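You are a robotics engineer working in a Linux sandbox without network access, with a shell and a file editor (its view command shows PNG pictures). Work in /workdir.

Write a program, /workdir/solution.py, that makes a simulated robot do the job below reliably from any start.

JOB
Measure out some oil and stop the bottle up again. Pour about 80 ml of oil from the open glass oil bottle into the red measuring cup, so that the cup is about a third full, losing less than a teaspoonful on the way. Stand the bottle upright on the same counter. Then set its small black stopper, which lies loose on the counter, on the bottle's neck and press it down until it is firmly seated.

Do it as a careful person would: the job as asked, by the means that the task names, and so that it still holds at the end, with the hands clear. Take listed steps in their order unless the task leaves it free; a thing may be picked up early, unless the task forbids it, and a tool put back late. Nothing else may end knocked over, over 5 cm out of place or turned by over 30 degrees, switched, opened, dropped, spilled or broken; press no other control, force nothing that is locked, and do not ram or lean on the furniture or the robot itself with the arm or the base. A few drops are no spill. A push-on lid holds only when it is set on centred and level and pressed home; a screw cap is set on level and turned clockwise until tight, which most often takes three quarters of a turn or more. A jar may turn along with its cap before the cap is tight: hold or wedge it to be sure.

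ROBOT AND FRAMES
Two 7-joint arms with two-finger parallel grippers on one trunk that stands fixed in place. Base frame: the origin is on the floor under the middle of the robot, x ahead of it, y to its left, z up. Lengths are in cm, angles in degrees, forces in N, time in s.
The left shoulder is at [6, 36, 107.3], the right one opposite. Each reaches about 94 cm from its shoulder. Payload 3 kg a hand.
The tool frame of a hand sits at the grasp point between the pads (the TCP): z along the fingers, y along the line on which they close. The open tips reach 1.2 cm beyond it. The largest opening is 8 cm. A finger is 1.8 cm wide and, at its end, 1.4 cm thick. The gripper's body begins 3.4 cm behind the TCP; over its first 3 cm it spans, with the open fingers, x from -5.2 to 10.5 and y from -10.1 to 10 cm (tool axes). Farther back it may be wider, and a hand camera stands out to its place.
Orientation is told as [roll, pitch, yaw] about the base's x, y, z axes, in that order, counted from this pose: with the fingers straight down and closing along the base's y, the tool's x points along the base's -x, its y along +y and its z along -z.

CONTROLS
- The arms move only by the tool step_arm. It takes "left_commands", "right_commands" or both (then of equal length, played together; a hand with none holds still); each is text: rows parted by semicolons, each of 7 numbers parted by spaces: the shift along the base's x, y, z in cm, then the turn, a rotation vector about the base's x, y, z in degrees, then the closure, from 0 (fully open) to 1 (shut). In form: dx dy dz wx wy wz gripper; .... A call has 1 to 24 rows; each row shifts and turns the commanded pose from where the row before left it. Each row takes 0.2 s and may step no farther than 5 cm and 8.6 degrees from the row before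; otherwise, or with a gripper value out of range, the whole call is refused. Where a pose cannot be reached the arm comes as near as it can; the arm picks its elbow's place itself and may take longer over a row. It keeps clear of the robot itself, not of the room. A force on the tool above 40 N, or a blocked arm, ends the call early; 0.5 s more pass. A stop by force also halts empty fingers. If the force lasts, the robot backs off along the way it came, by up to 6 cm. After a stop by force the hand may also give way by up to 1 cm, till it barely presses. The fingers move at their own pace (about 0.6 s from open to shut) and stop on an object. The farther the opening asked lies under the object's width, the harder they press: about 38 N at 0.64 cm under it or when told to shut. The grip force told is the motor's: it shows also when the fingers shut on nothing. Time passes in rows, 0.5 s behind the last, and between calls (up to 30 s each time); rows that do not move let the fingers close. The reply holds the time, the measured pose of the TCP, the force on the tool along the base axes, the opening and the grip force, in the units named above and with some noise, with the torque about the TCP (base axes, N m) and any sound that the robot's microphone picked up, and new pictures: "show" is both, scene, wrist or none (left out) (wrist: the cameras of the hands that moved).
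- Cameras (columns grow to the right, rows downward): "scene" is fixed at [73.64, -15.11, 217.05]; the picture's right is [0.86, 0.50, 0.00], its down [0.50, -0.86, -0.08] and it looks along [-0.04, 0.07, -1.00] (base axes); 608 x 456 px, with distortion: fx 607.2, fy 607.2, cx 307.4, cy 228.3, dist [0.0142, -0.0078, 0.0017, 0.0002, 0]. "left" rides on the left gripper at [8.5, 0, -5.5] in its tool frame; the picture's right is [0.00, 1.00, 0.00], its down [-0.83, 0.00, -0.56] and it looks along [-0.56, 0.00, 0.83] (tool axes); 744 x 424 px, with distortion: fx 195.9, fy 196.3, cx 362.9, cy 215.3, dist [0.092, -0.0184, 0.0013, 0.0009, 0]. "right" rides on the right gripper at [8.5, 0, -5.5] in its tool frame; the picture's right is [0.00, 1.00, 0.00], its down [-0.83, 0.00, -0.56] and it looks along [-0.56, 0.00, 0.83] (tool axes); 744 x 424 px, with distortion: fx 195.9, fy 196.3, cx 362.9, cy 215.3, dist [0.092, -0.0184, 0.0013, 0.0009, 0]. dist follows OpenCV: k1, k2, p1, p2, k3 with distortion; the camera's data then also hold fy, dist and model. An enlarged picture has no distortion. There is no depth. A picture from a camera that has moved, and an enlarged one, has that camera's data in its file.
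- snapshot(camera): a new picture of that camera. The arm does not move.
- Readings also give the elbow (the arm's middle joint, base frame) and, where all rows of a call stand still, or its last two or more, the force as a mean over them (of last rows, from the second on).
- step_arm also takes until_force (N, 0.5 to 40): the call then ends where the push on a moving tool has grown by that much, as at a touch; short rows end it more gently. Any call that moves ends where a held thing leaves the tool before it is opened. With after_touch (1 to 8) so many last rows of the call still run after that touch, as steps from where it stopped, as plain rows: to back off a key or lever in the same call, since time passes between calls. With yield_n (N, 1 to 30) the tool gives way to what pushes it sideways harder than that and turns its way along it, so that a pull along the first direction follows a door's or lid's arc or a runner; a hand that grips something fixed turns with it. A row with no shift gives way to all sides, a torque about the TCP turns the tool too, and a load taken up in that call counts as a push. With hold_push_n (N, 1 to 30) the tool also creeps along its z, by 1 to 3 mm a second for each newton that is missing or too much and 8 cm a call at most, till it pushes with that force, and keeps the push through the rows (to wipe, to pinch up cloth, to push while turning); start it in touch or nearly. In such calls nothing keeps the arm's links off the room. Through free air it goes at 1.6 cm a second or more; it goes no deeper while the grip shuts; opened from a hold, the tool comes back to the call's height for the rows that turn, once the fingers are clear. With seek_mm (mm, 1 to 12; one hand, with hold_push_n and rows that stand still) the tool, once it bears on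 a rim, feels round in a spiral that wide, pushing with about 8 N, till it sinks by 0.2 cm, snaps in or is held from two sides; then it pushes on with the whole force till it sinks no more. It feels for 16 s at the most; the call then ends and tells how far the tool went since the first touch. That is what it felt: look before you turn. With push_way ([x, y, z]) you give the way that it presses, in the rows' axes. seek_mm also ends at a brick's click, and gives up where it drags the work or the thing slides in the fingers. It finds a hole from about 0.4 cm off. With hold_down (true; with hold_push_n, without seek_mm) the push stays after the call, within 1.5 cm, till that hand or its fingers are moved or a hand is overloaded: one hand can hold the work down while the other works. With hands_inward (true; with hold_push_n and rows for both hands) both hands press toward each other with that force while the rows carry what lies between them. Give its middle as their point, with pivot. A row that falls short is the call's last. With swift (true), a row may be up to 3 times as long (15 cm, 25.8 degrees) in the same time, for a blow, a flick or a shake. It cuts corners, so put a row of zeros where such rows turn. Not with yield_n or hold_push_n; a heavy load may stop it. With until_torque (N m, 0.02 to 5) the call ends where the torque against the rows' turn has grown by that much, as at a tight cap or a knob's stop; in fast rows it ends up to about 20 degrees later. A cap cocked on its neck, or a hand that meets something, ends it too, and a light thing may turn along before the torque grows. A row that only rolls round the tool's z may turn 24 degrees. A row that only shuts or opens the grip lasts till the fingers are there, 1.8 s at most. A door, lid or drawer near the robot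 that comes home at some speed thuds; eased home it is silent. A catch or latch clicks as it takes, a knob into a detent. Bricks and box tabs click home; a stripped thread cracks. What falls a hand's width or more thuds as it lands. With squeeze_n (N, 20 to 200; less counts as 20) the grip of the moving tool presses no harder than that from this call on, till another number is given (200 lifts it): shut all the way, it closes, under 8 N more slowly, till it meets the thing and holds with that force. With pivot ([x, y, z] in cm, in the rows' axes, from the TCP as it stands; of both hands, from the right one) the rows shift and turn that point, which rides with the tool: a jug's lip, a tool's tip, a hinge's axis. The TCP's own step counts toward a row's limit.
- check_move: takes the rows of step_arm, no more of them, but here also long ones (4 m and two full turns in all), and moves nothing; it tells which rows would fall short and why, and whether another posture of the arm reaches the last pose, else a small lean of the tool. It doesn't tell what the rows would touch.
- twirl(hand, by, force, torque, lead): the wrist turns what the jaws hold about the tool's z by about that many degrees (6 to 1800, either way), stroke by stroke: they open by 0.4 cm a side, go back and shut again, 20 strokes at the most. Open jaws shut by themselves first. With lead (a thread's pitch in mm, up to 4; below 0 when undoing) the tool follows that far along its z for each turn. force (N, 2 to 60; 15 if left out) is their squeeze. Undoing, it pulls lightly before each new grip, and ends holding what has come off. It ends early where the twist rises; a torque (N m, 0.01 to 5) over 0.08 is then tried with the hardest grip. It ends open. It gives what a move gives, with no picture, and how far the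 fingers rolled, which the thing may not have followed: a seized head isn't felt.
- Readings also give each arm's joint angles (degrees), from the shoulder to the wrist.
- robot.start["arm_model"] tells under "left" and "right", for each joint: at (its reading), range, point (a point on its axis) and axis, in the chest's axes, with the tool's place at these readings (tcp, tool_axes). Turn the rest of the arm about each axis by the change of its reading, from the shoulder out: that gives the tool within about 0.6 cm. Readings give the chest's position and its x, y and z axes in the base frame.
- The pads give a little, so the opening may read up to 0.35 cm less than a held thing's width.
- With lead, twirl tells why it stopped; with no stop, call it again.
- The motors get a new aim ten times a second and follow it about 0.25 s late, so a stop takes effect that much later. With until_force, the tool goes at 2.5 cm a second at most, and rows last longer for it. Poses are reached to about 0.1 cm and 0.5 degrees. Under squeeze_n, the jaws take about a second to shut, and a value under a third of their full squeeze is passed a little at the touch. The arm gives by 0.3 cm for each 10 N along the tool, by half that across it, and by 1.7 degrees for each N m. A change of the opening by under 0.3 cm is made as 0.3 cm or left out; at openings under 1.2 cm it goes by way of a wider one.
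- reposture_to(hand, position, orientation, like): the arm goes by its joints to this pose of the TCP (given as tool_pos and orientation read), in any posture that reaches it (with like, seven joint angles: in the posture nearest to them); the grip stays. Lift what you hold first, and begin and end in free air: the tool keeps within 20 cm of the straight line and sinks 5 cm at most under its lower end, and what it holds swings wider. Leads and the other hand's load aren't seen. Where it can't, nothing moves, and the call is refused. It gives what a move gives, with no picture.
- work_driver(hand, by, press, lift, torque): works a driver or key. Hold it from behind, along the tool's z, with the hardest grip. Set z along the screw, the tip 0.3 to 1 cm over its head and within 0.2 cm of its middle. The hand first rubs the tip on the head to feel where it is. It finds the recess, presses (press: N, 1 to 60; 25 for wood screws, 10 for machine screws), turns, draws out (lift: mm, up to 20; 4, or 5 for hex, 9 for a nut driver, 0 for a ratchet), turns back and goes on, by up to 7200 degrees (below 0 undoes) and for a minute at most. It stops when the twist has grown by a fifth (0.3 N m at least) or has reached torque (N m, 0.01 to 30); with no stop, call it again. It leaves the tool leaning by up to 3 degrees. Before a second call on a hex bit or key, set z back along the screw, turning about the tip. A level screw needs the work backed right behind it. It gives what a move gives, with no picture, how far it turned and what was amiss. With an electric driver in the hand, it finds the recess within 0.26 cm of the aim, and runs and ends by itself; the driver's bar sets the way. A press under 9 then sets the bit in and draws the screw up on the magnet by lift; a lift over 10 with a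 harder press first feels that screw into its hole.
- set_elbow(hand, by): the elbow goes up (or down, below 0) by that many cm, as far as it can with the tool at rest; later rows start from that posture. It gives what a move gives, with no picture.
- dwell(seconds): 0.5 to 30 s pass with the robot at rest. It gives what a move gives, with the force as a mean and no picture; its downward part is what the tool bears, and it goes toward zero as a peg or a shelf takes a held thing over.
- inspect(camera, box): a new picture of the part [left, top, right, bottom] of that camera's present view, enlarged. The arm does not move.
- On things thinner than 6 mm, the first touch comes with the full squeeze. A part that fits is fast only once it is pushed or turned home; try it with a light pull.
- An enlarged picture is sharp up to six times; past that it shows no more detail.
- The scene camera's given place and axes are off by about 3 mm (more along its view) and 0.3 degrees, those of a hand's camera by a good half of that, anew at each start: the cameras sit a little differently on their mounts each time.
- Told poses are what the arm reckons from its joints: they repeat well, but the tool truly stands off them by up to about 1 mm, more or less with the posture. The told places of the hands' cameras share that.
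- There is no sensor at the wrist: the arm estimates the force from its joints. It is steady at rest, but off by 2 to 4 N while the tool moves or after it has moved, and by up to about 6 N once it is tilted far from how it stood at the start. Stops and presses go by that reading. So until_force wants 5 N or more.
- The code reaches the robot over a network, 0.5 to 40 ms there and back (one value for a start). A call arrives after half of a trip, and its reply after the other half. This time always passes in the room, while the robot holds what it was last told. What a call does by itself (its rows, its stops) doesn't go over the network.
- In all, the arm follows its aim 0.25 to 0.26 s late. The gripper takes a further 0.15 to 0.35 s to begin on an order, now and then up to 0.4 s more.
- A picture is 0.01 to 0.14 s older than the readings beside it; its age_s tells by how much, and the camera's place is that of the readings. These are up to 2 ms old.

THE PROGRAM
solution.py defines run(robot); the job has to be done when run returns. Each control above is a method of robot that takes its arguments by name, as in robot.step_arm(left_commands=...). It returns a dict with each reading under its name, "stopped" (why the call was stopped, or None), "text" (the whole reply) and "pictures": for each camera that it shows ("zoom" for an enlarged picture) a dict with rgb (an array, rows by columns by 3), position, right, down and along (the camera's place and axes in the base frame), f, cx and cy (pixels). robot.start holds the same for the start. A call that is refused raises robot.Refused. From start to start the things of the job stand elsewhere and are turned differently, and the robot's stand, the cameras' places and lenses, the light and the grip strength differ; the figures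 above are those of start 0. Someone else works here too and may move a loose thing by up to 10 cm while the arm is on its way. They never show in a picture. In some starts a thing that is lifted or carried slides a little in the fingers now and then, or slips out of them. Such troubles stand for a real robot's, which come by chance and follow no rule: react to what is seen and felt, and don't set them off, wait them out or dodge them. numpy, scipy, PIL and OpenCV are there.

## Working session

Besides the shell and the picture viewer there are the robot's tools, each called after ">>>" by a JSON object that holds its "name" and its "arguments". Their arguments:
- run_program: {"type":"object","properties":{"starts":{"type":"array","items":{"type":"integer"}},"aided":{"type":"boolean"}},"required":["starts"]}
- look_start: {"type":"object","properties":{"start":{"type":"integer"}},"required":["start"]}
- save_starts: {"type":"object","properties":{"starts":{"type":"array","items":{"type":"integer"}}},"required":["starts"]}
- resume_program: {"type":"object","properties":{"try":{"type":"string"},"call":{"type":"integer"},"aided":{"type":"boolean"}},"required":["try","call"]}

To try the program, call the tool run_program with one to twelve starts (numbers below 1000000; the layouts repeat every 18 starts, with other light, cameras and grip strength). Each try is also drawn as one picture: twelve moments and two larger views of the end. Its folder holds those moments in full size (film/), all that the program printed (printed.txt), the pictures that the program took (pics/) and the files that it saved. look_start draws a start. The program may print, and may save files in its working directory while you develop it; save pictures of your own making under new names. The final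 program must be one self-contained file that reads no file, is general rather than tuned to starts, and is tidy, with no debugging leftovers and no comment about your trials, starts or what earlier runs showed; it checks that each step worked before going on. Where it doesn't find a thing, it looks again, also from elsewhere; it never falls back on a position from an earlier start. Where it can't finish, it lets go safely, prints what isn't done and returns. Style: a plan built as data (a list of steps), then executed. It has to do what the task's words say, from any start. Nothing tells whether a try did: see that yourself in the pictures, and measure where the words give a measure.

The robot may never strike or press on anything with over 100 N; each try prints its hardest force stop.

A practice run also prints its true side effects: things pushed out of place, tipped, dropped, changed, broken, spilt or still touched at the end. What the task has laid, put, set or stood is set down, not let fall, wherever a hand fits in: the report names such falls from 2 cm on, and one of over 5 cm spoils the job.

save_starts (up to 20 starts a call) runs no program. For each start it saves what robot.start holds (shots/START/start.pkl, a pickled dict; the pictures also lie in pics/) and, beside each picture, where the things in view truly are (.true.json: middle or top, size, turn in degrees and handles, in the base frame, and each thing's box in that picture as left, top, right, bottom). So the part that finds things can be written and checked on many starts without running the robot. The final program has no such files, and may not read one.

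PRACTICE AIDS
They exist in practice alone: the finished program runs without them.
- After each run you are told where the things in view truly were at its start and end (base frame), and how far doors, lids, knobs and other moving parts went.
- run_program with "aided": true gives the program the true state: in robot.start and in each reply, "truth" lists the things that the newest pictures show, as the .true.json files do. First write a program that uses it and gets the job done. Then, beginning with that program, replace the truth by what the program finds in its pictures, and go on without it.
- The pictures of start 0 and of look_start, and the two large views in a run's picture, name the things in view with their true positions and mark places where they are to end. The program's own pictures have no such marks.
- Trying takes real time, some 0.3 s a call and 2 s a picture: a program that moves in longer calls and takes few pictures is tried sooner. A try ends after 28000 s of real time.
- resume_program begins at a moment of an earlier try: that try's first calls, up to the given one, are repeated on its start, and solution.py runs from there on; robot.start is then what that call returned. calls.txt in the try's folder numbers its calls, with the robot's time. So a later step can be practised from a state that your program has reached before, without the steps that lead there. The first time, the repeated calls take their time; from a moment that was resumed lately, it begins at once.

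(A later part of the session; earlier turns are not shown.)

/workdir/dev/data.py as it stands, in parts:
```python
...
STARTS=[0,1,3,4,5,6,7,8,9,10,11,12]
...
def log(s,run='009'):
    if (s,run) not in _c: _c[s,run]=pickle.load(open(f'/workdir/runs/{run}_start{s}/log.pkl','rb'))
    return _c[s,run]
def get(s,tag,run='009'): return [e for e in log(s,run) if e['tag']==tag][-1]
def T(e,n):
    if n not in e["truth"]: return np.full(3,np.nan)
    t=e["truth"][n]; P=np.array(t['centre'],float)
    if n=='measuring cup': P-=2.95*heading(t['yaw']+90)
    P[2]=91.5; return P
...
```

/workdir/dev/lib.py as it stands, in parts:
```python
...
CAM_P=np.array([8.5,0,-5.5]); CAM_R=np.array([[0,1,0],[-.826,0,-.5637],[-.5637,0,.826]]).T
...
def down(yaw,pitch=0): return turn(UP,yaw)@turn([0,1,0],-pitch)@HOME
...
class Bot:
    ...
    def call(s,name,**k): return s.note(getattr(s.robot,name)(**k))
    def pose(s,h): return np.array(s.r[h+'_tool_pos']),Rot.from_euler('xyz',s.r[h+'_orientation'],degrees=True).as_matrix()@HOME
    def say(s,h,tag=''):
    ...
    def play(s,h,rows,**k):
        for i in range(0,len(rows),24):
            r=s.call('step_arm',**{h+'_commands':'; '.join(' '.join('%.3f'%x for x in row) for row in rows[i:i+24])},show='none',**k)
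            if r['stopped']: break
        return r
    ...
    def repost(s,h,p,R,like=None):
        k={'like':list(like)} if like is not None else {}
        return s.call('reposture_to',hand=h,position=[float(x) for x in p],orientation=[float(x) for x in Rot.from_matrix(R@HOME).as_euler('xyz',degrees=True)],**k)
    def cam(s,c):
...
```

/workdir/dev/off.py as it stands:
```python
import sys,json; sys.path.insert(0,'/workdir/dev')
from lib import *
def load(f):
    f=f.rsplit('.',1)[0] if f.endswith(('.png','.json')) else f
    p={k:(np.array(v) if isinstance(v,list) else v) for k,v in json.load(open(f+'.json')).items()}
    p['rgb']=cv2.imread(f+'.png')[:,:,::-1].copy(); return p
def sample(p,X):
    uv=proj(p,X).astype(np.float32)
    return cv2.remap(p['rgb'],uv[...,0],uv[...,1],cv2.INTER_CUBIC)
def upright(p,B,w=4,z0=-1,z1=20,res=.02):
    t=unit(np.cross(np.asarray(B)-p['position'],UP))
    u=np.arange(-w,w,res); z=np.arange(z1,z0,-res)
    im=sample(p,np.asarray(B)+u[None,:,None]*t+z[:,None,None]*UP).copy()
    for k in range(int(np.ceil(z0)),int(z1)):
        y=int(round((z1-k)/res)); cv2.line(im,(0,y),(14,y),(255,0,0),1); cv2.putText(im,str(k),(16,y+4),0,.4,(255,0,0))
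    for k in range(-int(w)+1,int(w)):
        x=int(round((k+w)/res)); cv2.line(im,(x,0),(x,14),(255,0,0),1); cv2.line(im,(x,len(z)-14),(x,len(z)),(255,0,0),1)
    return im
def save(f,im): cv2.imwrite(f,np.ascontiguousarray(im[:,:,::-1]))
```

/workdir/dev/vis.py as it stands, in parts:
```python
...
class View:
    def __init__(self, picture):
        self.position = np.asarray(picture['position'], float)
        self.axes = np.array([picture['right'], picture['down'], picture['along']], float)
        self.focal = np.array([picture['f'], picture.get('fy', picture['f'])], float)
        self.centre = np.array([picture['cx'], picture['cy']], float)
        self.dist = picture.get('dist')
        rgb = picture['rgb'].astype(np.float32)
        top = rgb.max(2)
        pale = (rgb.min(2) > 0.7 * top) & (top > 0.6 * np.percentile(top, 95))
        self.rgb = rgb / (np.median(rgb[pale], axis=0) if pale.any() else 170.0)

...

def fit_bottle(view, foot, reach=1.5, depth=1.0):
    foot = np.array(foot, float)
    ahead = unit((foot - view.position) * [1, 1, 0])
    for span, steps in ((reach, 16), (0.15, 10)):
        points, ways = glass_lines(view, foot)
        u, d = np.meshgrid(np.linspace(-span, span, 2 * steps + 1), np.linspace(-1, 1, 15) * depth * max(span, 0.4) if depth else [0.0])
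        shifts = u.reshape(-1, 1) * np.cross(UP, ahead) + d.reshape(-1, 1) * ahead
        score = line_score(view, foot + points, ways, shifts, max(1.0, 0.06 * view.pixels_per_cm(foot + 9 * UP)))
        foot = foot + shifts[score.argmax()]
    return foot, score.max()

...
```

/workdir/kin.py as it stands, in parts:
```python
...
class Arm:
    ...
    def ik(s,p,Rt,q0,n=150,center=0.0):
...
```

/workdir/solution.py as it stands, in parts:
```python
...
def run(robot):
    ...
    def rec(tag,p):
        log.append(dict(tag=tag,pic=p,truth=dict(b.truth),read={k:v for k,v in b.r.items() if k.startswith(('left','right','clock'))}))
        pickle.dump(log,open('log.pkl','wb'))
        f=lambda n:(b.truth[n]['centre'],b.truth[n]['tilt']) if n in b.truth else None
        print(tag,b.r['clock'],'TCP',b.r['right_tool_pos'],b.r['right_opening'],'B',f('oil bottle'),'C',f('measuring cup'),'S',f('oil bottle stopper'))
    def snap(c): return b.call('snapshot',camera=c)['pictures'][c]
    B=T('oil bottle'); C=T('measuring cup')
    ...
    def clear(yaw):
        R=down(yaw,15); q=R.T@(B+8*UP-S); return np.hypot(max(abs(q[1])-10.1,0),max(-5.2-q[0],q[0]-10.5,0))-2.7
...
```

```bash
cd /workdir; grep -A1 "short left" runs/*/printed.txt | cut -c1-150; grep -h "^ left" runs/009*/printed.txt | cut -c1-120; python3 -c "
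import sys; sys.path.insert(0,'dev')
from data import *
for s in STARTS: print(s,[get(s,t)['read']['left_joint angles'] for t in ('survey','cup')], get(s,'pour89')['read']['right_joint angles'])
from kin import Arm
print(Arm('left').rng.T, Arm('right').rng.T)"
```

```text
runs/009_start0/printed.txt:  short left 3.61 18.4 None
runs/009_start0/printed.txt-survey 2.5 TCP [44.67, -18.97, 133.41] 8.0 B ([74.1, -15.1, 100.7], 0) C ([82.1, 8.9, 94.0], 0) S ([71.4, -4.0, 92.6], 0)
--
runs/009_start1/printed.txt:  short left 0.91 2.3 None
runs/009_start1/printed.txt-survey 3.5 TCP [60.97, -28.59, 130.71] 8.02 B ([78.1, -16.3, 100.7], 0) C ([76.9, 3.9, 94.0], 0) S ([66.2, -9.0, 92.6], 0)
--
runs/009_start12/printed.txt:  short left 1.34 3.8 None
runs/009_start12/printed.txt-survey 2.9 TCP [58.83, -35.13, 125.93] 8.0 B ([90.3, -20.9, 100.7], 0) C ([77.5, 3.9, 94.0], 0) S ([66.8, -9.0, 92.6], 0)
--
runs/009_start5/printed.txt:  short left 11.03 25.9 None
runs/009_start5/printed.txt-survey 2.3 TCP [47.33, -26.11, 127.99] 8.0 B ([79.8, -18.2, 100.7], 0) C ([85.2, 3.9, 94.0], 0) S ([74.5, -9.0, 92.6], 0)
runs/009_start5/printed.txt:  short left 2.49 3.8 None
runs/009_start5/printed.txt-pre16 11.3 TCP [63.85, -16.77, 100.51] 8.0 B ([79.8, -18.2, 100.7], 0) C ([85.2, 3.9, 94.0], 0) S ([74.5, -9.0, 92.6], 0)
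--
runs/009_start6/printed.txt:  short left 3.27 14.3 None
runs/009_start6/printed.txt-survey 2.6 TCP [47.44, -23.43, 124.89] 8.01 B ([93.1, -8.2, 100.7], 0) C ([82.9, 13.9, 94.0], 0) S ([72.2, 1.0, 92.6], 0)
--
runs/009_start7/printed.txt:  short left 9.4 22.4 None
runs/009_start7/printed.txt-survey 2.8 TCP [44.26, -28.67, 132.78] 8.01 B ([88.5, -16.2, 100.7], 0) C ([81.2, 9.7, 94.0], 0) S ([73.2, -4.0, 92.6], 0)
runs/009_start7/printed.txt:  short left 5.87 7.7 None
runs/009_start7/printed.txt-pre16 12.2 TCP [72.54, -14.82, 100.53] 8.01 B ([88.5, -16.2, 100.7], 0) C ([81.2, 9.7, 94.0], 0) S ([73.2, -4.0, 92.6], 0)
--
runs/009_start9/printed.txt:  short left 1.5 7.3 None
runs/009_start9/printed.txt-survey 3.0 TCP [48.76, -26.43, 127.66] 8.0 B ([88.0, -14.5, 100.7], 0) C ([74.2, 10.2, 94.0], 0) S ([66.4, -4.0, 92.6], 0)
 left t 85.3 p [69.54, 0.07, 111.9] q [6.2, 20.7, 22.3, 94.2, 25.1, 44.5, -62.2] F [-1.7, 0.5, -0.7] T [-0.25, -0.11, 0.
 left t 87.7 p [74.13, -1.0, 111.9] q [10.7, 30.1, 17.4, 79.4, 23.0, 50.7, -61.7] F [1.0, 0.8, -0.7] T [0.06, 0.02, 0.02
 left t 84.5 p [67.9, 2.44, 111.87] q [12.5, 15.2, 13.3, 100.5, 31.3, 44.0, -64.9] F [1.3, 0.7, 0.7] T [-0.27, 0.21, 0.0
 left t 88.3 p [74.49, -1.61, 112.0] q [14.5, 31.2, 12.9, 76.7, 25.5, 52.5, -63.1] F [-1.8, -0.2, 0.2] T [0.01, -0.16, 0
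 left t 87.3 p [78.24, -5.29, 111.91] q [15.2, 47.7, 18.2, 50.7, 16.5, 62.8, -58.9] F [-1.9, -0.8, -1.3] T [0.12, -0.19,
 left t 86.6 p [65.56, 6.9, 111.87] q [9.8, 7.5, 13.0, 110.8, 35.0, 40.9, -67.0] F [-1.7, 1.7, -1.8] T [-0.08, -0.25, -0
 left t 85.4 p [73.44, 3.74, 111.83] q [8.9, 24.0, 14.9, 88.0, 26.9, 48.4, -64.2] F [0.2, -1.6, -0.7] T [0.15, 0.18, 0.0
 left t 86.4 p [76.17, -2.84, 111.89] q [12.8, 36.7, 16.9, 68.8, 20.8, 54.7, -61.2] F [-1.1, -0.1, 1.1] T [0.11, -0.07, 
 left t 87.1 p [71.98, 6.56, 111.87] q [0.6, 19.5, 21.9, 95.6, 26.7, 45.3, -64.6] F [0.6, -1.4, -1.9] T [0.12, -0.17, 0.
 left t 87.0 p [75.96, -0.84, 111.81] q [10.4, 34.0, 17.7, 73.5, 21.6, 53.1, -61.7] F [0.7, -1.2, -2.5] T [0.11, 0.03, 0
 left t 84.1 p [64.75, 3.35, 111.86] q [12.0, 8.9, 14.2, 109.2, 33.9, 40.3, -65.5] F [0.0, 2.0, -2.5] T [-0.31, -0.09, 0
 left t 84.5 p [75.02, 0.74, 111.9] q [6.3, 30.6, 21.4, 79.6, 20.7, 50.2, -61.1] F [0.4, 0.7, -0.1] T [-0.06, -0.07, -0.
0 [[16.1, 47.3, 11.6, 25.3, -5.4, 105.3, -44.3], [1.5, 35.7, 13.7, 60.7, 3.7, 80.9, -73.1]] [23.9, 37.1, 13.7, 81.2, -53.0, 55.7, -177.1]
1 [[21.9, 47.4, 9.9, 24.8, -3.4, 105.4, -55.2], [6.4, 25.3, 11.7, 77.2, 6.3, 73.6, -69.7]] [26.0, 23.7, 6.9, 101.4, -51.6, 47.2, -174.2]
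3 [[10.4, 14.5, 8.2, 78.5, 2.7, 85.1, -67.1], [1.8, 10.3, 4.6, 97.8, 11.6, 69.8, -82.1]] [26.4, 31.1, 21.9, 91.0, -56.6, 61.5, -165.8]
4 [[13.8, 21.8, 11.8, 68.6, 0.1, 87.4, -60.4], [3.6, 14.1, 9.5, 93.0, 9.5, 69.8, -75.2]] [26.3, 23.3, 13.8, 102.0, -54.0, 52.6, -168.1]
5 [[21.9, 43.1, 6.8, 27.1, -1.9, 107.3, -32.9], [11.6, 51.9, 8.8, 29.9, 3.2, 93.9, -64.2]] [21.9, 36.4, 9.4, 82.3, -50.8, 50.6, -181.3]
6 [[12.1, 43.7, 10.9, 30.9, -4.0, 103.6, -51.9], [-2.7, 36.0, 14.3, 60.2, 3.4, 81.8, -76.2]] [25.2, 45.4, 18.9, 68.4, -56.2, 62.3, -177.7]
7 [[19.1, 47.7, 5.9, 21.9, -1.4, 107.8, -40.1], [10.8, 54.9, 8.8, 21.2, 1.1, 100.0, -61.8]] [22.8, 46.0, 14.6, 66.9, -52.2, 58.6, -183.5]
8 [[13.1, 22.9, 6.6, 66.3, 2.0, 88.8, -66.0], [3.0, 16.6, 4.6, 89.2, 11.1, 71.9, -80.6]] [25.2, 33.0, 20.2, 88.1, -56.2, 60.2, -168.9]
9 [[15.2, 49.3, 14.9, 22.5, -7.5, 106.5, -55.2], [-0.4, 29.4, 14.7, 71.0, 4.1, 76.8, -73.7]] [25.1, 34.3, 13.4, 85.4, -52.8, 54.9, -175.2]
10 [[15.6, 23.9, 6.9, 64.9, 1.6, 89.3, -63.2], [5.5, 16.2, 5.1, 89.6, 10.6, 71.3, -77.8]] [24.2, 27.9, 17.8, 95.5, -55.4, 55.7, -168.5]
11 [[17.1, 22.5, 7.5, 66.9, 1.7, 88.5, -61.3], [7.1, 14.4, 5.3, 92.6, 10.8, 69.7, -76.2]] [26.4, 23.7, 13.6, 101.4, -54.0, 52.9, -168.2]
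12 [[20.8, 47.3, 12.1, 25.3, -4.8, 105.0, -53.8], [5.7, 26.4, 12.6, 75.7, 5.4, 74.1, -69.5]] [27.3, 24.5, 5.3, 100.2, -51.1, 47.1, -174.0]
[[-164.  -99. -164.    6. -164.  -33. -209.]
 [ 164.   99.  164.  174.  164.  179.  119.]] [[-164.  -99. -164.    6. -164.  -33. -209.]
 [ 164.   99.  164.  174.  164.  179.  119.]]
```

```bash
cd /workdir; cat > k3.py <<'E'
import sys; sys.path.insert(0,'dev')
from lib import *
from kin import Arm
L=Arm('left')
for off,yaw,pitch in (([-2,19,25],-85,12),([-4,20,24],-80,20),([-4,20,23],-80,30)):
    print(off,yaw,pitch)
    for y in (-6,1,9,16):
        row=[]
        for x in (68,78,82,85,88,92):
            R=down(yaw,pitch); p=np.array([x,y,91.5])+off-R@CAM_P
            q,e=L.ik(p,R,[3,25,10,77,6,73,-70],n=80); row.append('%5.1f/%3d'%(e,q[3]))
        print(y,*row,'tcp',p-[x,y,91.5])
E
python3 k3.py
```

```text
[-2, 19, 25] -85 12
-6   0.0/ 84   0.0/ 38   3.3/ 19   6.0/ 19   8.7/ 19  12.3/ 19 tcp [-1.18  9.58 21.39]
1   0.0/ 91   0.0/ 56   1.3/ 19   4.0/ 19   6.8/ 19  10.5/ 19 tcp [-1.18  9.58 21.39]
9   0.0/ 97   0.0/ 66   0.0/ 40   2.4/ 19   5.3/ 19   9.0/ 19 tcp [-1.18  9.58 21.39]
16   0.0/ 99   0.0/ 69   0.0/ 48   1.7/ 19   4.5/ 19   8.3/ 19 tcp [-1.18  9.58 21.39]
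[-4, 20, 24] -80 20
-6   0.0/ 94   0.0/ 62   0.0/ 26   3.0/ 19   5.8/ 19   9.5/ 19 tcp [-2.29 10.28 21.74]
1   0.0/100   0.0/ 71   0.0/ 52   1.2/ 19   4.0/ 19   7.9/ 19 tcp [-2.29 10.28 21.74]
9   0.0/104   0.0/ 76   0.0/ 60   0.0/ 37   2.8/ 19   6.7/ 19 tcp [-2.29 10.28 21.74]
16   0.0/105   0.0/ 78   0.0/ 62   0.0/ 43   2.3/ 19   6.2/ 19 tcp [-2.29 10.28 21.74]
[-4, 20, 23] -80 30
-6   0.0/ 99   0.0/ 70   0.0/ 50   1.4/ 19   4.3/ 19   8.3/ 19 tcp [-2.24 10.04 22.49]
1   0.0/103   0.0/ 76   0.0/ 60   0.0/ 38   2.7/ 19   6.8/ 19 tcp [-2.24 10.04 22.49]
9   0.0/106   0.0/ 80   0.0/ 65   0.0/ 49   1.7/ 19   5.8/ 19 tcp [-2.24 10.04 22.49]
16   0.0/107   0.0/ 81   0.0/ 66   0.0/ 50   1.4/ 19   5.6/ 19 tcp [-2.24 10.04 22.49]
```

```bash
cd /workdir; cp solution.py dev/aided_v1.py; cat > final.py <<'E'
"""Pour 80 ml of oil into the red measuring cup, stand the bottle up and press its stopper home.

The right hand does the work. The left hand's camera watches the oil rise in the cup and, later,
the stopper over the neck. Lengths are in cm and angles in degrees; a thing's foot is the middle
of its underside, and a profile lists the (radius, height) rings of a round thing.
"""
from collections import namedtuple

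import cv2
import numpy as np
from scipy.ndimage import gaussian_filter, gaussian_filter1d, map_coordinates
from scipy.spatial.transform import Rotation

UP = np.array([0.0, 0.0, 1.0])
FLAT = np.array([1.0, 1.0, 0.0])

# ---------------------------------------------------------------------------------------------
# The things


def is_red(r, g, b):
    return r > 2.2 * np.maximum(g, b) + 0.04


def is_olive(r, g, b):
    return (b < 0.72 * g - 0.02) & (r > 0.75 * g) & (r < 1.3 * g) & (g < 0.85)


def is_black(r, g, b):
    return np.maximum(np.maximum(r, g), b) < 0.45


# `colour` holds within `core` of the point `middle` above the foot, and fails at `halo` from it.
# `tone` mixes red, green and blue into a value that falls at the thing's outline.
Thing = namedtuple('Thing', 'name profile colour middle core halo tone')
CUP = Thing('measuring cup', [(4.15, 0), (4.5, 5)], is_red, 3.5, 3.2, 6.3, (1, -1, 0))
BOTTLE = Thing('oil bottle', [(2.7, 0), (2.7, 13.3), (2.2, 14.9), (1.1, 16.1), (1.1, 18.5)],
               is_olive, 3.5, 1.4, 4.6, None)
STOPPER = Thing('stopper', [(1.2, 0), (1.28, 0.25), (1.28, 1.72), (0.9, 2.2)],
                is_black, 1.1, 0.8, 2.3, (-1 / 3, -1 / 3, -1 / 3))

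BOTTLE_BORE = [(2.4, 0.3), (2.4, 13.2), (1.9, 14.8), (0.8, 16.1), (0.8, 18.5)]
MOUTH = 18.5
CUP_ML_PER_CM = 51.5
CUP_ZERO = 0.35             # where the oil's edge would lie on the cup's wall with nothing in it

# ---------------------------------------------------------------------------------------------
# How the hands work

Posture = namedtuple('Posture', 'position orientation joints')
BOTTLE_YAW = -5             # the way that the level hand points while it handles the bottle
LEVEL_POSTURE = Posture((50, -22, 127), (180, 90, BOTTLE_YAW), (30, -30, -5, 145, -130, 40, -45))
DOWN_POSTURE = Posture((50, -20, 130), (0, -15, 20), (20, -15, 0, 105, 0, 75, 0))
RIGHT_SHOULDER = np.array([6.0, -36.0, 107.3])
PRESS_REACH = 77            # farthest from the shoulder that the hand can press straight down
LOOK_REACH = 78             # farthest ahead that the left camera gets while it looks across

# Places of the left camera (position, yaw, pitch) from which to look for a thing.
PARKED = ((62, 32, 125), -72, 20)
VANTAGES = [((58, 14, 130), -30, 10), ((74, 22, 126), -85, 15), ((56, 34, 128), -20, 10)]

BOTTLE_GRIP = 9.0           # height of the fingers on the bottle
STOPPER_GRIP = 1.85         # height of the TCP on the stopper
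STOPPER_PITCH = 15          # lean of the hand that holds the stopper
POUR_YAW = 60               # the way that the bottle is tipped
POUR_HAND_YAW = 22          # the way that the hand points before it tips the bottle
SAFE_TILT = 50              # even a brimful bottle keeps its oil up to this tilt


class Trouble(Exception):
    """A step has failed, and doing it again would not help."""


class Slipped(Trouble):
    """The thing in hand has left the fingers."""


class Blocked(Trouble):
    """The arm has met something or cannot reach."""


# ---------------------------------------------------------------------------------------------
# Geometry


def unit(vector):
    return vector / np.linalg.norm(vector, axis=-1, keepdims=True)


def heading(yaw):
    angle = np.radians(yaw)
    return np.stack([np.cos(angle), np.sin(angle), np.zeros_like(angle)], -1)


def bearing(vector):
    return np.degrees(np.arctan2(vector[1], vector[0]))


def apart(a, b):
    """Distance between two places, seen from above."""
    return np.linalg.norm((a - b) * FLAT, axis=-1)


def turn(axis, degrees):
    return Rotation.from_rotvec(unit(axis) * np.radians(degrees)).as_matrix()


def tool_axes(roll, pitch, yaw):
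    return Rotation.from_euler('xyz', [roll, pitch, yaw], degrees=True).as_matrix() @ np.diag([-1.0, 1, -1])


def level_hand(yaw):
    """Fingers level and pointing along `yaw`, with the camera on top."""
    return tool_axes(180, 90, yaw)


def down_hand(yaw, pitch=STOPPER_PITCH):
    """Fingers down and leaning toward `yaw` by `pitch`."""
    return tool_axes(0, -pitch, yaw)


def rings(profile):
    around = heading(np.arange(0, 360, 5.0))
    return np.concatenate([radius * around + height * UP for radius, height in profile])


def grid(xs, ys, zs):
    return np.stack(np.meshgrid(xs, ys, zs, indexing='ij'), -1)


def spill_tilt(oil_height):
    """The tilt at which oil that stands this high in the bottle reaches the lip."""
    radii, heights = np.transpose(BOTTLE_BORE)
    z, x = np.meshgrid(np.arange(heights[0], MOUTH, 0.1), np.arange(-2.35, 2.4, 0.1))
    chord = np.sqrt(np.maximum(np.interp(z, heights, radii) ** 2 - x ** 2, 0))
    for tilt in range(SAFE_TILT, 110):
        under_lip = (z - MOUTH) * np.cos(np.radians(tilt)) < (x - radii[-1]) * np.sin(np.radians(tilt))
        if chord[under_lip].sum() < chord[z < oil_height].sum():
            break
    return tilt


def pour_pose(cup, tilt):
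    """The hand's pose that holds the bottle at this tilt, with its lip low over the cup."""
    way, angle = heading(POUR_YAW), np.radians(tilt)
    tipped = turn(np.cross(UP, way), tilt)
    lip_height = max(8.5, 6.0 + MOUTH * np.cos(angle) + 1.6 * np.sin(angle))
    lip = cup - way + lip_height * UP
    return lip - tipped @ ((MOUTH - BOTTLE_GRIP) * UP + 1.1 * way), tipped @ level_hand(POUR_HAND_YAW)


# ---------------------------------------------------------------------------------------------
# Seeing


class View:
    """A picture, balanced so that pale surfaces read 1, with the camera that took it."""

    def __init__(self, picture):
        self.position = np.array(picture['position'], float)
        self.axes = np.array([picture['right'], picture['down'], picture['along']], float)
        self.focal = np.array([picture['f'], picture.get('fy', picture['f'])], float)
        self.centre = np.array([picture['cx'], picture['cy']], float)
        self.distortion = picture.get('dist', np.zeros(5))
        rgb = np.asarray(picture['rgb'], np.float32)
        top = rgb.max(2)
        pale = (rgb.min(2) >= 0.7 * top) & (top > 0.6 * np.percentile(top, 95))
        self.rgb = rgb / (np.median(rgb[pale], axis=0) if pale.any() else top.max() + 1)

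    def project(self, points):
        x, y, z = np.moveaxis((points - self.position) @ self.axes.T, -1, 0)
        z = np.maximum(z, 0.1 * np.hypot(x, y) + 1e-6)
        x, y = x / z, y / z
        k1, k2, p1, p2, k3 = self.distortion
        r = np.minimum(x * x + y * y, 4.0)
        gain = 1 + r * (k1 + r * (k2 + r * k3)) + 2 * (p1 * y + p2 * x)
        return np.stack([x * gain + p2 * r, y * gain + p1 * r], -1) * self.focal + self.centre

    def pixels_per_cm(self, point):
        return self.focal[0] / max(1.0, (point - self.position) @ self.axes[2])

    def ahead(self, point):
        """The level direction from the camera to a point."""
        return unit((point - self.position) * FLAT)

    def across(self, point):
        return np.cross(UP, self.ahead(point))


def sample(image, pixels):
    return map_coordinates(image, [pixels[..., 1], pixels[..., 0]], order=1, cval=np.nan)


def likely_places(views, thing, heights):
    """Up to three places on the counter where most views show a patch of the thing's colour and size."""
    spacing = thing.core / 2.2
    feet = grid(np.arange(45, 110, spacing), np.arange(-50, 50, spacing), heights).reshape(-1, 3)
    middles = feet + thing.middle * UP
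    circle = heading(np.arange(0, 360, 30.0))
    halo = circle[circle[:, 1] < 0.6] if thing is BOTTLE else circle
    spots = np.concatenate([np.zeros((1, 3)), thing.core * circle[::2], thing.halo * halo])
    votes = np.zeros(len(feet))
    for view in views:
        mask = cv2.blur(thing.colour(*np.moveaxis(view.rgb, -1, 0)).astype(np.float32), (2, 2))
        sight = unit(middles - view.position)[:, None]
        sideways = unit(np.cross(sight, UP) + 1e-9)
        points = middles[:, None] + spots[:, :1] * sideways + spots[:, 1:2] * np.cross(sideways, sight)
        shown = sample(mask, view.project(points))
        votes += np.nan_to_num(shown[:, :7].mean(1) - shown[:, 7:].mean(1))
    places = []
    while len(places) < 3 and votes.max() > 1.0:
        places.append(feet[votes.argmax()])
        votes[apart(feet, places[-1]) < 4] = 0
    return places


def outline(view, points):
    """Evenly spaced points on the outline of a convex body, and their outward normals in the picture."""
    pixels = view.project(points)
    hull = cv2.convexHull(pixels.astype(np.float32), returnPoints=False)[:, 0]
    hull = np.append(hull, hull[0])
    sides = np.diff(pixels[hull], axis=0)
    run = np.append(0, np.cumsum(np.linalg.norm(sides, axis=1)))
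    at = (np.arange(120) + 0.5) / 120 * run[-1]
    rim = np.stack([np.interp(at, run, points[hull, k]) for k in range(3)], -1)
    return rim, unit(sides[np.searchsorted(run, at) - 1])[:, ::-1] * [1, -1]


def nearest_edges(tone, pixels, normals, reach):
    """Along each normal: the offset in pixels of the best falling edge within reach, and its height."""
    offsets = np.arange(-np.ceil(reach) - 4, np.ceil(reach) + 4.1, 0.5)
    lines = pixels[:, None] + offsets[:, None] * normals[:, None]
    tangents = normals[:, None, ::-1] * [-1, 1]
    values = np.mean([sample(tone, lines + k * tangents) for k in (-1, 0, 1)], axis=0)
    fall = np.nan_to_num(-8 * gaussian_filter1d(values, 2.0, axis=1, order=1))
    best = 8 + np.argmax((fall * np.exp(-0.5 * (offsets / reach) ** 2))[:, 8:-8], axis=1)
    before, peak, after = (fall[np.arange(len(best)), best + k] for k in (-1, 0, 1))
    fraction = np.clip(0.5 * (after - before) / np.maximum(2 * peak - before - after, 1e-6), -1, 1)
    return offsets[best] + 0.5 * fraction, peak


Fit = namedtuple('Fit', 'foot axes quality')


def fit_outline(view, thing, foot, ways=np.eye(3), hinge=None, below=np.inf, reach=1.0):
    """Slide an opaque thing along `ways`, and lean it about `hinge`, until its outline meets the picture's.

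    Only the outline lower than `below` counts. The quality is the share of it that was found.
    """
    tone, body, axes = view.rgb @ np.array(thing.tone), rings(thing.profile), np.eye(3)
    for width in np.geomspace(reach, 0.1, 10):
        rim, normals = outline(view, foot + body @ axes.T)
        counted = (rim - foot) @ axes[:, 2] < below
        if not counted.any():
            return Fit(foot, axes, 0.0)
        rim, normals = rim[counted], normals[counted]
        pixels, scale = view.project(rim), view.pixels_per_cm(foot + thing.middle * UP)
        offset, height = nearest_edges(tone, pixels, normals, max(2.0, width * scale))
        moves = list(ways) + ([] if hinge is None else [np.cross(hinge, rim - foot)])
        slope = np.stack([100 * ((view.project(rim + 0.01 * move) - pixels) * normals).sum(1) for move in moves], -1)
        change, damping = np.zeros(len(moves)), 1e-3 * scale ** 2 * np.eye(len(moves))
        for _ in range(4):
            misfit = (offset - slope @ change) / max(0.5, 0.3 * width * scale)
            weighted = slope.T * np.clip(height / 0.24, 0, 1) ** 2 / (1 + misfit ** 2)
            change = np.linalg.solve(weighted @ slope + damping, weighted @ offset)
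        change /= max(1.0, np.linalg.norm(change) / 2)
        foot = foot + change[:len(ways)] @ np.asarray(ways)
        if hinge is not None:
            axes = turn(hinge, np.degrees(change[-1])) @ axes
    found = (height > 0.12) & (np.abs(offset - slope @ change) < max(1.0, 0.06 * scale))
    return Fit(foot, axes, found.mean())


def line_match(view, points, directions, shifts, blur=1.0):
    """For each shift: how well the picture's faint edges and thin lines follow the shifted points."""
    grey = np.log(view.rgb.mean(2) + 0.1)
    pixels = view.project(points + shifts[:, None])
    dx, dy, dxx, dxy, dyy = (sample(gaussian_filter(grey, blur, order=order), pixels) * blur ** sum(order)
                             for order in ((0, 1), (1, 0), (0, 2), (1, 1), (2, 0)))
    middle = points + shifts.mean(0)
    u, v = unit(view.project(middle + 0.01 * directions) - view.project(middle) + 1e-9).T
    across = np.hypot(dx * v - dy * u, 1.4 * (dxx * v * v - 2 * dxy * u * v + dyy * u * u))
    along = np.hypot(dx * u + dy * v, 1.4 * (dxx * u * u + 2 * dxy * u * v + dyy * v * v))
    return np.nan_to_num((across - along) / (across + along + 0.03)).mean(1)


def glass_lines(view, foot):
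    """Points on the outer and inner contours of the upright bottle, with the contours' directions."""
    walls = [pair for profile in (BOTTLE.profile, BOTTLE_BORE) for pair in zip(profile, profile[1:])]
    lines = []
    for (r0, z0), (r1, z1) in walls:
        cosine = (r0 + (r1 - r0) / (z1 - z0) * (view.position[2] - foot[2] - z0)) / apart(view.position, foot)
        for side in (-1, 1) if abs(cosine) < 0.9 else ():
            out = side * np.sqrt(1 - cosine ** 2) * view.across(foot) - cosine * view.ahead(foot)
            lines.append(np.linspace(r0 * out + z0 * UP, r1 * out + z1 * UP, int(3 * (z1 - z0)) + 2)[1:-1])
    return foot + np.concatenate(lines), np.concatenate([np.gradient(line, axis=0) for line in lines])


def fit_bottle(view, foot, sideways=1.5, deep=1.5):
    """Slide the upright bottle over the counter until its contours meet the picture's."""
    blur = max(1.0, 0.06 * view.pixels_per_cm(foot + BOTTLE_GRIP * UP))
    for width, depth, spacing in ((sideways, deep, 0.08), (0.15, min(deep, 0.4), 0.015)):
        steps = grid(np.arange(-width, width, spacing), np.unique(np.linspace(-depth, depth, 15)), [0.0])
        shifts = steps.reshape(-1, 3) @ np.array([view.across(foot), view.ahead(foot), UP])
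        match = line_match(view, *glass_lines(view, foot), shifts, blur)
        foot = foot + shifts[match.argmax()]
    return Fit(foot, np.eye(3), match.max())


def oil_in_bottle(view, foot):
    """How high the oil stands in the bottle, by the ring of its meniscus."""
    ring, heights = rings([(BOTTLE_BORE[0][0], 0)]), np.arange(2.0, 15.0, 0.04)
    return heights[line_match(view, foot + ring, np.cross(UP, ring), heights[:, None] * UP).argmax()]


def oil_in_cup(view, foot):
    """Millilitres in the cup, by the height at which grey oil gives way to pure red on the far wall."""
    heights = np.arange(0.0, 4.4, 0.01)
    around = heading(bearing(view.ahead(foot)) + np.arange(-50.0, 51.0))
    wall = foot + (4.0 + 0.05 * heights[:, None, None]) * around + heights[:, None, None] * UP
    greyness = np.median(np.nan_to_num(sample(view.rgb[..., 1:].mean(2), view.project(wall))), axis=1)
    fall = -10 * gaussian_filter1d(greyness, 4, order=1)
    return max(0.0, CUP_ML_PER_CM * (heights[fall.argmax()] - CUP_ZERO)) if fall.max() > 0.035 else 0.0


def bare_spots(view, bottle):
    """Places near the bottle where the counter is bare enough to stand it on."""
    spacing = 0.25
    places = bottle + grid(np.arange(-30, 8, spacing), np.arange(-14, 14, spacing), [0.0])[:, :, 0]
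    pixels = view.project(places)
    grey = np.log(np.nan_to_num(sample(view.rgb.mean(2), pixels)) + 0.1)
    busy = np.hypot(*np.gradient(gaussian_filter(grey, 0.8))) > 0.05
    behind = np.zeros(view.rgb.shape[:2], np.uint8)
    shape = view.project(bottle + rings([(3.7, -0.5), (3.7, MOUTH)]))
    cv2.fillConvexPoly(behind, cv2.convexHull(shape.astype(np.int32)), 1)
    bare = ~busy & (grey > np.log(0.6)) | (sample(behind.astype(float), pixels) > 0.5)
    room = cv2.distanceTransform(np.pad(bare, 1).astype(np.uint8), cv2.DIST_L2, 5)[1:-1, 1:-1] * spacing
    return places[room > 4.0]


# ---------------------------------------------------------------------------------------------
# Moving


class Arm:
    """One arm with its gripper and its camera."""

    def __init__(self, robot, side):
        self.robot, self.side, self.holding = robot, side, None
        self.note(robot.start)
        self.closure = float(np.clip(1 - self.opening / 8, 0, 1))
        self.lens, self.lens_pose = View(robot.start['pictures'][side]), (self.position, self.axes)

    def note(self, reply):
        self.position = np.array(reply[self.side + '_tool_pos'], float)
        self.axes = tool_axes(*reply[self.side + '_orientation'])
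        self.opening = reply[self.side + '_opening']
        if self.holding and self.opening < self.holding.profile[1][0]:
            thing, self.holding = self.holding, None
            raise Slipped(f'the {thing.name} slipped out of the fingers')

    def play(self, steps, **options):
        """Run steps of (shift, rotation vector); returns the reply of the last call that was made."""
        for first in range(0, len(steps), 24):
            rows = (' '.join(f'{value:.3f}' for value in (*step, self.closure)) for step in steps[first:first + 24])
            reply = self.robot.step_arm(show='none', **{self.side + '_commands': '; '.join(rows)}, **options)
            self.note(reply)
            if reply['stopped']:
                break
        return reply

    def steps_through(self, poses, cm, degrees):
        position, axes, steps = self.position, self.axes, []
        for next_position, next_axes in poses:
            shift = next_position - position
            twist = np.degrees(Rotation.from_matrix(next_axes @ axes.T).as_rotvec())
            count = int(max(np.linalg.norm(shift) / cm, np.linalg.norm(twist) / degrees)) + 1
            steps += [np.append(shift, twist) / count] * count
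            position, axes = next_position, next_axes
        return steps

    def follow(self, poses, cm=3.0, degrees=6.0, within=0.5):
        """Go through the poses in free air and make sure of the last one."""
        for path in (poses, poses[-1:], poses[-1:]):
            stopped = self.play(self.steps_through(path, cm, degrees))['stopped']
            if stopped:
                raise Blocked(f'the {self.side} arm was {stopped}')
            if np.linalg.norm(poses[-1][0] - self.position) < within:
                return
        raise Blocked(f'the {self.side} arm cannot reach {np.round(poses[-1][0])}')

    def move(self, position, axes=None, **pace):
        self.follow([(np.asarray(position, float), self.axes if axes is None else axes)], **pace)

    def lower(self, depth, force):
        """Go straight down until the hand pushes with this force; returns the reply."""
        return self.play(self.steps_through([(self.position - depth * UP, self.axes)], 0.2, 1.0), until_force=force)

    def take_posture(self, posture):
        self.note(self.robot.reposture_to(hand=self.side, position=list(posture.position),
                                          orientation=list(posture.orientation), like=list(posture.joints)))

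    def open_to(self, opening):
        self.closure = 1 - opening / 8
        self.play([np.zeros(6)] * 3)

    def grasp(self, thing):
        """Shut the fingers; tells whether they have closed on something as wide as the thing."""
        self.open_to(0)
        if abs(self.opening - 2 * thing.profile[1][0] + 0.1) < 0.35:
            self.holding = thing
        return self.holding is not None

    def release(self, opening):
        """Let go by degrees, so that neither finger drags the thing along."""
        width, self.holding = self.opening, None
        for gap in (0.3, 0.6, 1.1):
            self.open_to(width + gap)
        self.open_to(opening)

    def look_from(self, place, yaw, pitch):
        """Bring the camera to this place, or as near to it as the arm gets."""
        position, axes = self.lens_pose
        mount = axes.T @ (self.lens.position - position)
        self.move(place - down_hand(yaw, pitch) @ mount, down_hand(yaw, pitch), cm=4.0, degrees=8.0, within=np.inf)

    def zoom(self, foot, radius, height):
        """An enlarged view of the upright cylinder that stands on `foot`."""
        position, axes = self.lens_pose
        points = (foot + rings([(radius, 0), (radius, height)]) - self.position) @ self.axes @ axes.T + position
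        pixels, size = self.lens.project(points), np.array(self.lens.rgb.shape[1::-1])
        low = np.clip(pixels.min(0) - 6, 0, size - 40)
        high = np.clip(pixels.max(0) + 6, low + 40, size)
        return View(self.robot.inspect(camera=self.side, box=[int(v) for v in (*low, *high)])['pictures']['zoom'])


# ---------------------------------------------------------------------------------------------
# The job


class Job:
    """The steps of the job, and what they have found out so far."""

    def __init__(self, robot):
        self.robot = robot
        self.left, self.right = Arm(robot, 'left'), Arm(robot, 'right')
        self.cup = self.bottle = self.stopper = None        # their feet on the counter
        self.spot = None                                    # where the bottle is to stand
        self.oil_height = None                              # in the bottle, when it was taken
        self.tilt = 0                                       # of the bottle in hand
        self.stopper_in_hand = None                         # its foot in the tool's frame

    # Finding

    def search(self, thing, confirm):
        """Find a thing's foot: `confirm` takes a close look at a likely place and returns the foot or None."""
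        heights = np.arange(70.0, 112.0, 2.0) if self.cup is None else [self.cup[2]]
        for vantage in [None] + VANTAGES:
            if vantage:
                self.left.look_from(*vantage)
            views = [View(self.robot.snapshot(camera=name)['pictures'][name]) for name in ('scene', 'left', 'right')]
            for place in likely_places(views, thing, heights):
                foot = confirm(place)
                if foot is not None:
                    return foot
        raise Trouble(f'the {thing.name} was not found')

    def watch_cup(self, place):
        self.left.look_from(np.minimum(place + [-3, 20, 24], [LOOK_REACH, np.inf, np.inf]), -82, 22)
        view = self.left.zoom(place, 7.5, 6)
        fit = fit_outline(view, CUP, fit_outline(view, CUP, place, reach=2.0).foot)
        return fit.foot if fit.quality > 0.5 else None

    def see_bottle(self, place, reach=1.5, quality=0.4):
        fit = fit_bottle(self.right.zoom(place, 2.7 + reach, MOUTH + 1), place, reach, reach)
        return fit.foot if fit.quality > quality else None

    def see_stopper(self, place, reach=1.5):
        """The stopper's foot, if the right camera shows it standing on the counter near this place."""
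        view = self.right.zoom(place, 2 + reach, 3)
        fit = fit_outline(view, STOPPER, fit_outline(view, STOPPER, place, np.eye(3)[:2], reach=reach).foot, reach=0.3)
        if fit.quality < 0.65 or abs(fit.foot[2] - self.cup[2]) > 1.5:
            return None
        height = (fit.foot[2] + self.cup[2]) / 2
        return fit_outline(view, STOPPER, fit.foot * FLAT + height * UP, np.eye(3)[:2], reach=0.5).foot

    def find_cup(self):
        self.cup = self.search(CUP, self.watch_cup)

    # The bottle

    def take_bottle(self):
        self.right.open_to(8)
        self.withdraw()
        self.right.take_posture(LEVEL_POSTURE)
        for _ in range(4):
            self.bottle = self.search(BOTTLE, lambda place: self.see_bottle(place, 2.5, 0.3))
            self.spot = self.choose_spot()
            if self.reach_round_bottle() and self.right.grasp(BOTTLE):
                self.right.move(self.right.position + 8 * UP, cm=1.5)
                return
            self.right.open_to(8)
            self.withdraw()
        raise Trouble('the oil bottle could not be grasped')

    def choose_spot(self):
        """The bare place nearest to the bottle's own where the hand can press the stopper down."""
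        if apart(self.bottle, RIGHT_SHOULDER) <= PRESS_REACH:
            return self.bottle
        spots = bare_spots(self.right.zoom(self.bottle - [10, 0, 0], 20, 0), self.bottle)
        spots = spots[(apart(spots, RIGHT_SHOULDER) <= PRESS_REACH) & (apart(spots, self.cup) > 14)]
        if not len(spots):
            return self.bottle
        return spots[np.linalg.norm((spots - self.bottle) * [1, 3, 0], axis=1).argmin()]

    def reach_round_bottle(self):
        """Close in on the bottle, looking at each stage; tells whether it has stayed where it was."""
        for gap, leeway, quality in ((16, 2.0, 0.4), (9, 1.0, 0.4), (5.5, 0.8, 0.35), (0, 0.8, 0.25)):
            self.right.move(self.bottle - gap * heading(BOTTLE_YAW) + BOTTLE_GRIP * UP, level_hand(BOTTLE_YAW),
                            cm=3.0 if gap > 9 else 2.0)
            view = self.right.zoom(self.bottle, 2.7 + leeway, MOUTH + 1)
            fit = fit_bottle(view, self.bottle, leeway, leeway)
            if fit.quality < quality:
                return False
            if gap > 6:
                self.bottle, self.oil_height = fit.foot, oil_in_bottle(view, fit.foot)
        return True

    def tip_to(self, tilt):
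        """Tip the bottle further or back, keeping its lip over the cup."""
        tilts = np.linspace(self.tilt, tilt, int(abs(tilt - self.tilt) / 8) + 2)[1:]
        poses = [pour_pose(self.cup, t) for t in tilts]
        pace = 4.0 if tilt > self.tilt else 7.0
        self.tilt = tilt
        self.right.follow(poses, cm=2.5, degrees=pace)

    def read_cup(self):
        """Millilitres in the cup, or None if it is no longer where it was."""
        view = self.left.zoom(self.cup, 6, 5)
        fit = fit_outline(view, CUP, self.cup, reach=0.5)
        return oil_in_cup(view, fit.foot) if fit.quality > 0.45 and apart(fit.foot, self.cup) < 1 else None

    def bring_to_cup(self):
        """Hold the bottle over the cup, tipped too little to pour, and follow the cup if it has been moved."""
        for _ in range(4):
            if self.read_cup() is None:
                self.find_cup()
            if not self.tilt:
                self.right.move(np.minimum(self.right.position, [self.cup[0] - 5, np.inf, np.inf]))
            self.tilt = SAFE_TILT
            self.right.move(*pour_pose(self.cup, SAFE_TILT), cm=2.0, degrees=4.0)
            if self.read_cup() is not None:
                return
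        raise Trouble('the measuring cup cannot be kept in view')

    def pour(self, millilitres):
        tilt = max(SAFE_TILT, spill_tilt(self.oil_height) - 2)
        for _ in range(6):
            self.bring_to_cup()
            poured = self.read_cup() or 0.0
            if poured > millilitres - 6:
                print(f'The cup holds {poured:.0f} ml of oil.')
                if poured > millilitres + 12:
                    print('That is more than was asked for.')
                return
            tilt = self.let_run(tilt, millilitres) - 1
            self.tip_to(SAFE_TILT)
            self.robot.dwell(seconds=1.0)
        raise Trouble('the cup could not be filled to the measure')

    def let_run(self, tilt, millilitres):
        """Tip on from `tilt`, ever more gently, until the cup is about to hold the measure; returns the last tilt."""
        before = None
        while tilt < 104:
            self.tip_to(tilt)
            poured = self.read_cup()
            if poured is None:
                return tilt
            gain = 0.0 if before is None else poured - before
            missing, before = millilitres - poured, poured
            if missing < 1.0 + gain:
                return tilt
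            wanted = np.clip(missing / 6, 1.5, 5.0)
            tilt += np.clip(0.08 * wanted + 0.15 * (wanted - gain), 0.0, 0.6)
        raise Trouble('there is too little oil in the bottle')

    def stand_bottle(self):
        upright = level_hand(BOTTLE_YAW)
        if self.tilt > SAFE_TILT:
            self.tip_to(SAFE_TILT)
        self.tilt = 0
        self.right.move(self.spot + (BOTTLE_GRIP + 8) * UP, upright, cm=2.0, degrees=4.0)
        self.right.move(self.spot + (BOTTLE_GRIP + 3.5) * UP, upright, cm=2.0)
        if not self.right.lower(4.7, force=6)['stopped']:
            raise Trouble('the bottle did not meet the counter')
        self.right.release(8)
        self.right.move(self.right.position - 16 * heading(BOTTLE_YAW), cm=2.0)
        self.bottle = self.see_bottle(self.spot, 2.0)
        if self.bottle is None:
            self.withdraw()
            self.bottle = self.search(BOTTLE, lambda place: self.see_bottle(place, 2.5, 0.3))

    # The stopper

    def take_stopper(self):
        self.left.look_from(*PARKED)
        self.withdraw()
        self.right.take_posture(DOWN_POSTURE)
        for _ in range(4):
            self.right.open_to(5)
            self.stopper = self.search(STOPPER, self.hover_over_stopper)
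            if self.reach_round_stopper() and self.right.grasp(STOPPER):
                self.stopper_in_hand = self.right.axes.T @ (self.stopper - self.right.position) * [1, 0, 1]
                self.right.move(self.stopper + (MOUTH + 5) * UP)
                return
            self.right.open_to(5)
            self.right.move(self.stopper + 24 * UP)
        raise Trouble('the stopper could not be grasped')

    def stopper_axes(self, stopper):
        """The hand's turn that keeps it best clear of the bottle and the cup while it takes the stopper."""
        def clearance(yaw, foot, radius, width):
            x, y, _ = turn(UP, -yaw) @ (foot - stopper)
            return np.hypot(max(-10.5 - x, x - 5.2, 0), max(abs(y) - width, 0)) - radius

        def merit(yaw):
            return min(clearance(yaw, self.bottle, 2.7, 10.1), clearance(yaw, self.cup, 4.5, 7), 3) - abs(yaw - 15) / 200

        return down_hand(max(range(-60, 61, 5), key=merit))

    def hover_over_stopper(self, place):
        if apart(place, RIGHT_SHOULDER) > PRESS_REACH + 8:
            return None
        self.right.move(place + 24 * UP, self.stopper_axes(place), within=6.0)
        return self.see_stopper(place)

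    def reach_round_stopper(self):
        """Come down on the stopper, looking at each stage; tells whether the fingers stand round it."""
        axes = self.stopper_axes(self.stopper)
        for height in (12, 5.5):
            self.right.move(self.stopper + height * UP, axes, within=0.5 if height < 10 else 3.0)
            foot = self.see_stopper(self.stopper, 1.0)
            if foot is None:
                return False
            self.stopper = foot
        self.right.move(self.stopper + 4.5 * UP, axes, within=0.15)
        self.right.lower(4.5 - STOPPER_GRIP, force=8)
        return self.right.position[2] < self.stopper[2] + STOPPER_GRIP + 0.4

    def see_stopper_over_neck(self):
        """The shift that centres the held stopper over the neck and its lean, or None if one is not seen.

        Each camera compares the two within one picture, so the errors of its own place drop out.
        """
        directions, offsets, lean = [], [], 0.0
        for arm in (self.left, self.right):
            view = arm.zoom(self.bottle, 4.2, MOUTH + 4)
            across, foot = view.across(self.bottle), self.right.position + self.right.axes @ self.stopper_in_hand
            bottle = fit_bottle(view, self.bottle, deep=0.0)
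            hinge, below = (view.ahead(foot), 1.3) if arm is self.left else (None, 0.3)
            stopper = max((fit_outline(view, STOPPER, foot + side * across + rise * UP, [across, UP], hinge, below, 0.5)
                           for side, rise in ((0, 0), (0.6, 0), (-0.6, 0), (0, 0.6), (0, -0.6))),
                          key=lambda fit: fit.quality)
            if bottle.quality < 0.28 or stopper.quality < 0.55:
                return None
            self.bottle = bottle.foot
            directions.append(across[:2])
            offsets.append((bottle.foot - stopper.foot) @ across)
            if arm is self.left:
                self.stopper_in_hand = self.right.axes.T @ (stopper.foot - self.right.position) * [1, 0, 1]
                lean = np.degrees(np.arcsin(np.cross(stopper.axes[:, 2], UP) @ self.right.axes[:, 1]))
        return np.append(np.linalg.solve(directions, offsets), 0), lean

    def hold_stopper(self, foot, axes, **pace):
        self.right.move(foot - axes @ self.stopper_in_hand, axes, **pace)

    def centre_stopper(self):
        """Bring the stopper level and centred, just above the neck."""
        for _ in range(3):
            yaw = bearing(self.bottle - RIGHT_SHOULDER)
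            self.right.move(self.bottle + (MOUTH + 5) * UP, down_hand(yaw))
            self.left.look_from(self.bottle + 26 * heading(yaw + 90) + 20 * UP, yaw - 90, 35)
            self.hold_stopper(self.bottle + (MOUTH + 1.8) * UP, down_hand(yaw))
            if self.trim_stopper():
                return
            self.right.move(self.right.position + [-12, 0, 8])
            self.bottle = self.search(BOTTLE, self.see_bottle_from_left)
        raise Trouble('the stopper could not be centred over the neck')

    def see_bottle_from_left(self, place):
        fit = fit_bottle(self.left.zoom(place, 5.2, MOUTH + 1), place, 2.5, 2.5)
        return fit.foot if fit.quality > 0.3 else None

    def trim_stopper(self):
        """Correct the stopper's place and lean by eye; tells whether that has settled."""
        for _ in range(7):
            seen = self.see_stopper_over_neck()
            if seen is None:
                return False
            shift, lean = seen
            foot = self.right.position + self.right.axes @ self.stopper_in_hand
            drop = self.bottle[2] + MOUTH + 0.7 - foot[2]
            if np.linalg.norm(shift) < 0.07 and abs(drop) < 0.3:
                return True
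            levelled = turn(self.right.axes[:, 1], lean if abs(lean) > 2 else 0) @ self.right.axes
            self.hold_stopper(foot + shift + drop * UP, levelled, cm=1.0)
        return np.linalg.norm(shift) < 0.15

    def press_stopper(self, force):
        """Press until the stopper snaps home; after a miss, lift it and try a hair's breadth aside."""
        for aside in [np.zeros(3)] * 2 + list(0.13 * heading(np.arange(0, 360, 90.0))):
            above = self.right.position
            if aside.any():
                self.right.move(above + aside, within=0.15)
            if 'snap' in str(self.right.lower(3.0, force).get('heard')):
                return
            self.right.move(above, cm=0.5)
            if not self.trim_stopper():
                self.centre_stopper()
        self.right.lower(3.0, force)
        self.let_go_of_stopper()
        raise Trouble('the stopper sits on the neck but has not snapped home')

    def let_go_of_stopper(self):
        self.right.release(5)
        self.right.move(self.right.position + 8 * UP, cm=1.5)

    def check_stopper(self):
        view = self.left.zoom(self.bottle, 4.2, MOUTH + 4)
        bottle = fit_bottle(view, self.bottle, deep=0.0)
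        seat = bottle.foot + MOUTH * UP
        stopper = fit_outline(view, STOPPER, seat, [view.across(seat), UP], view.ahead(seat), reach=0.6)
        self.withdraw()
        if bottle.quality < 0.25 or stopper.quality < 0.5 or apart(stopper.foot, seat) > 0.3:
            raise Trouble('the stopper is not seen on the neck of the upright bottle')

    # Getting clear

    def withdraw(self):
        """Draw the right hand back the way its fingers point, and on to its place in front of the robot."""
        home, position = np.array(LEVEL_POSTURE.position, float), self.right.position
        back = position - self.right.axes[:, 2] * (8 if position[2] < 115 else 0)
        over = np.array([min(back[0], 55), home[1], max(back[2], 112)])
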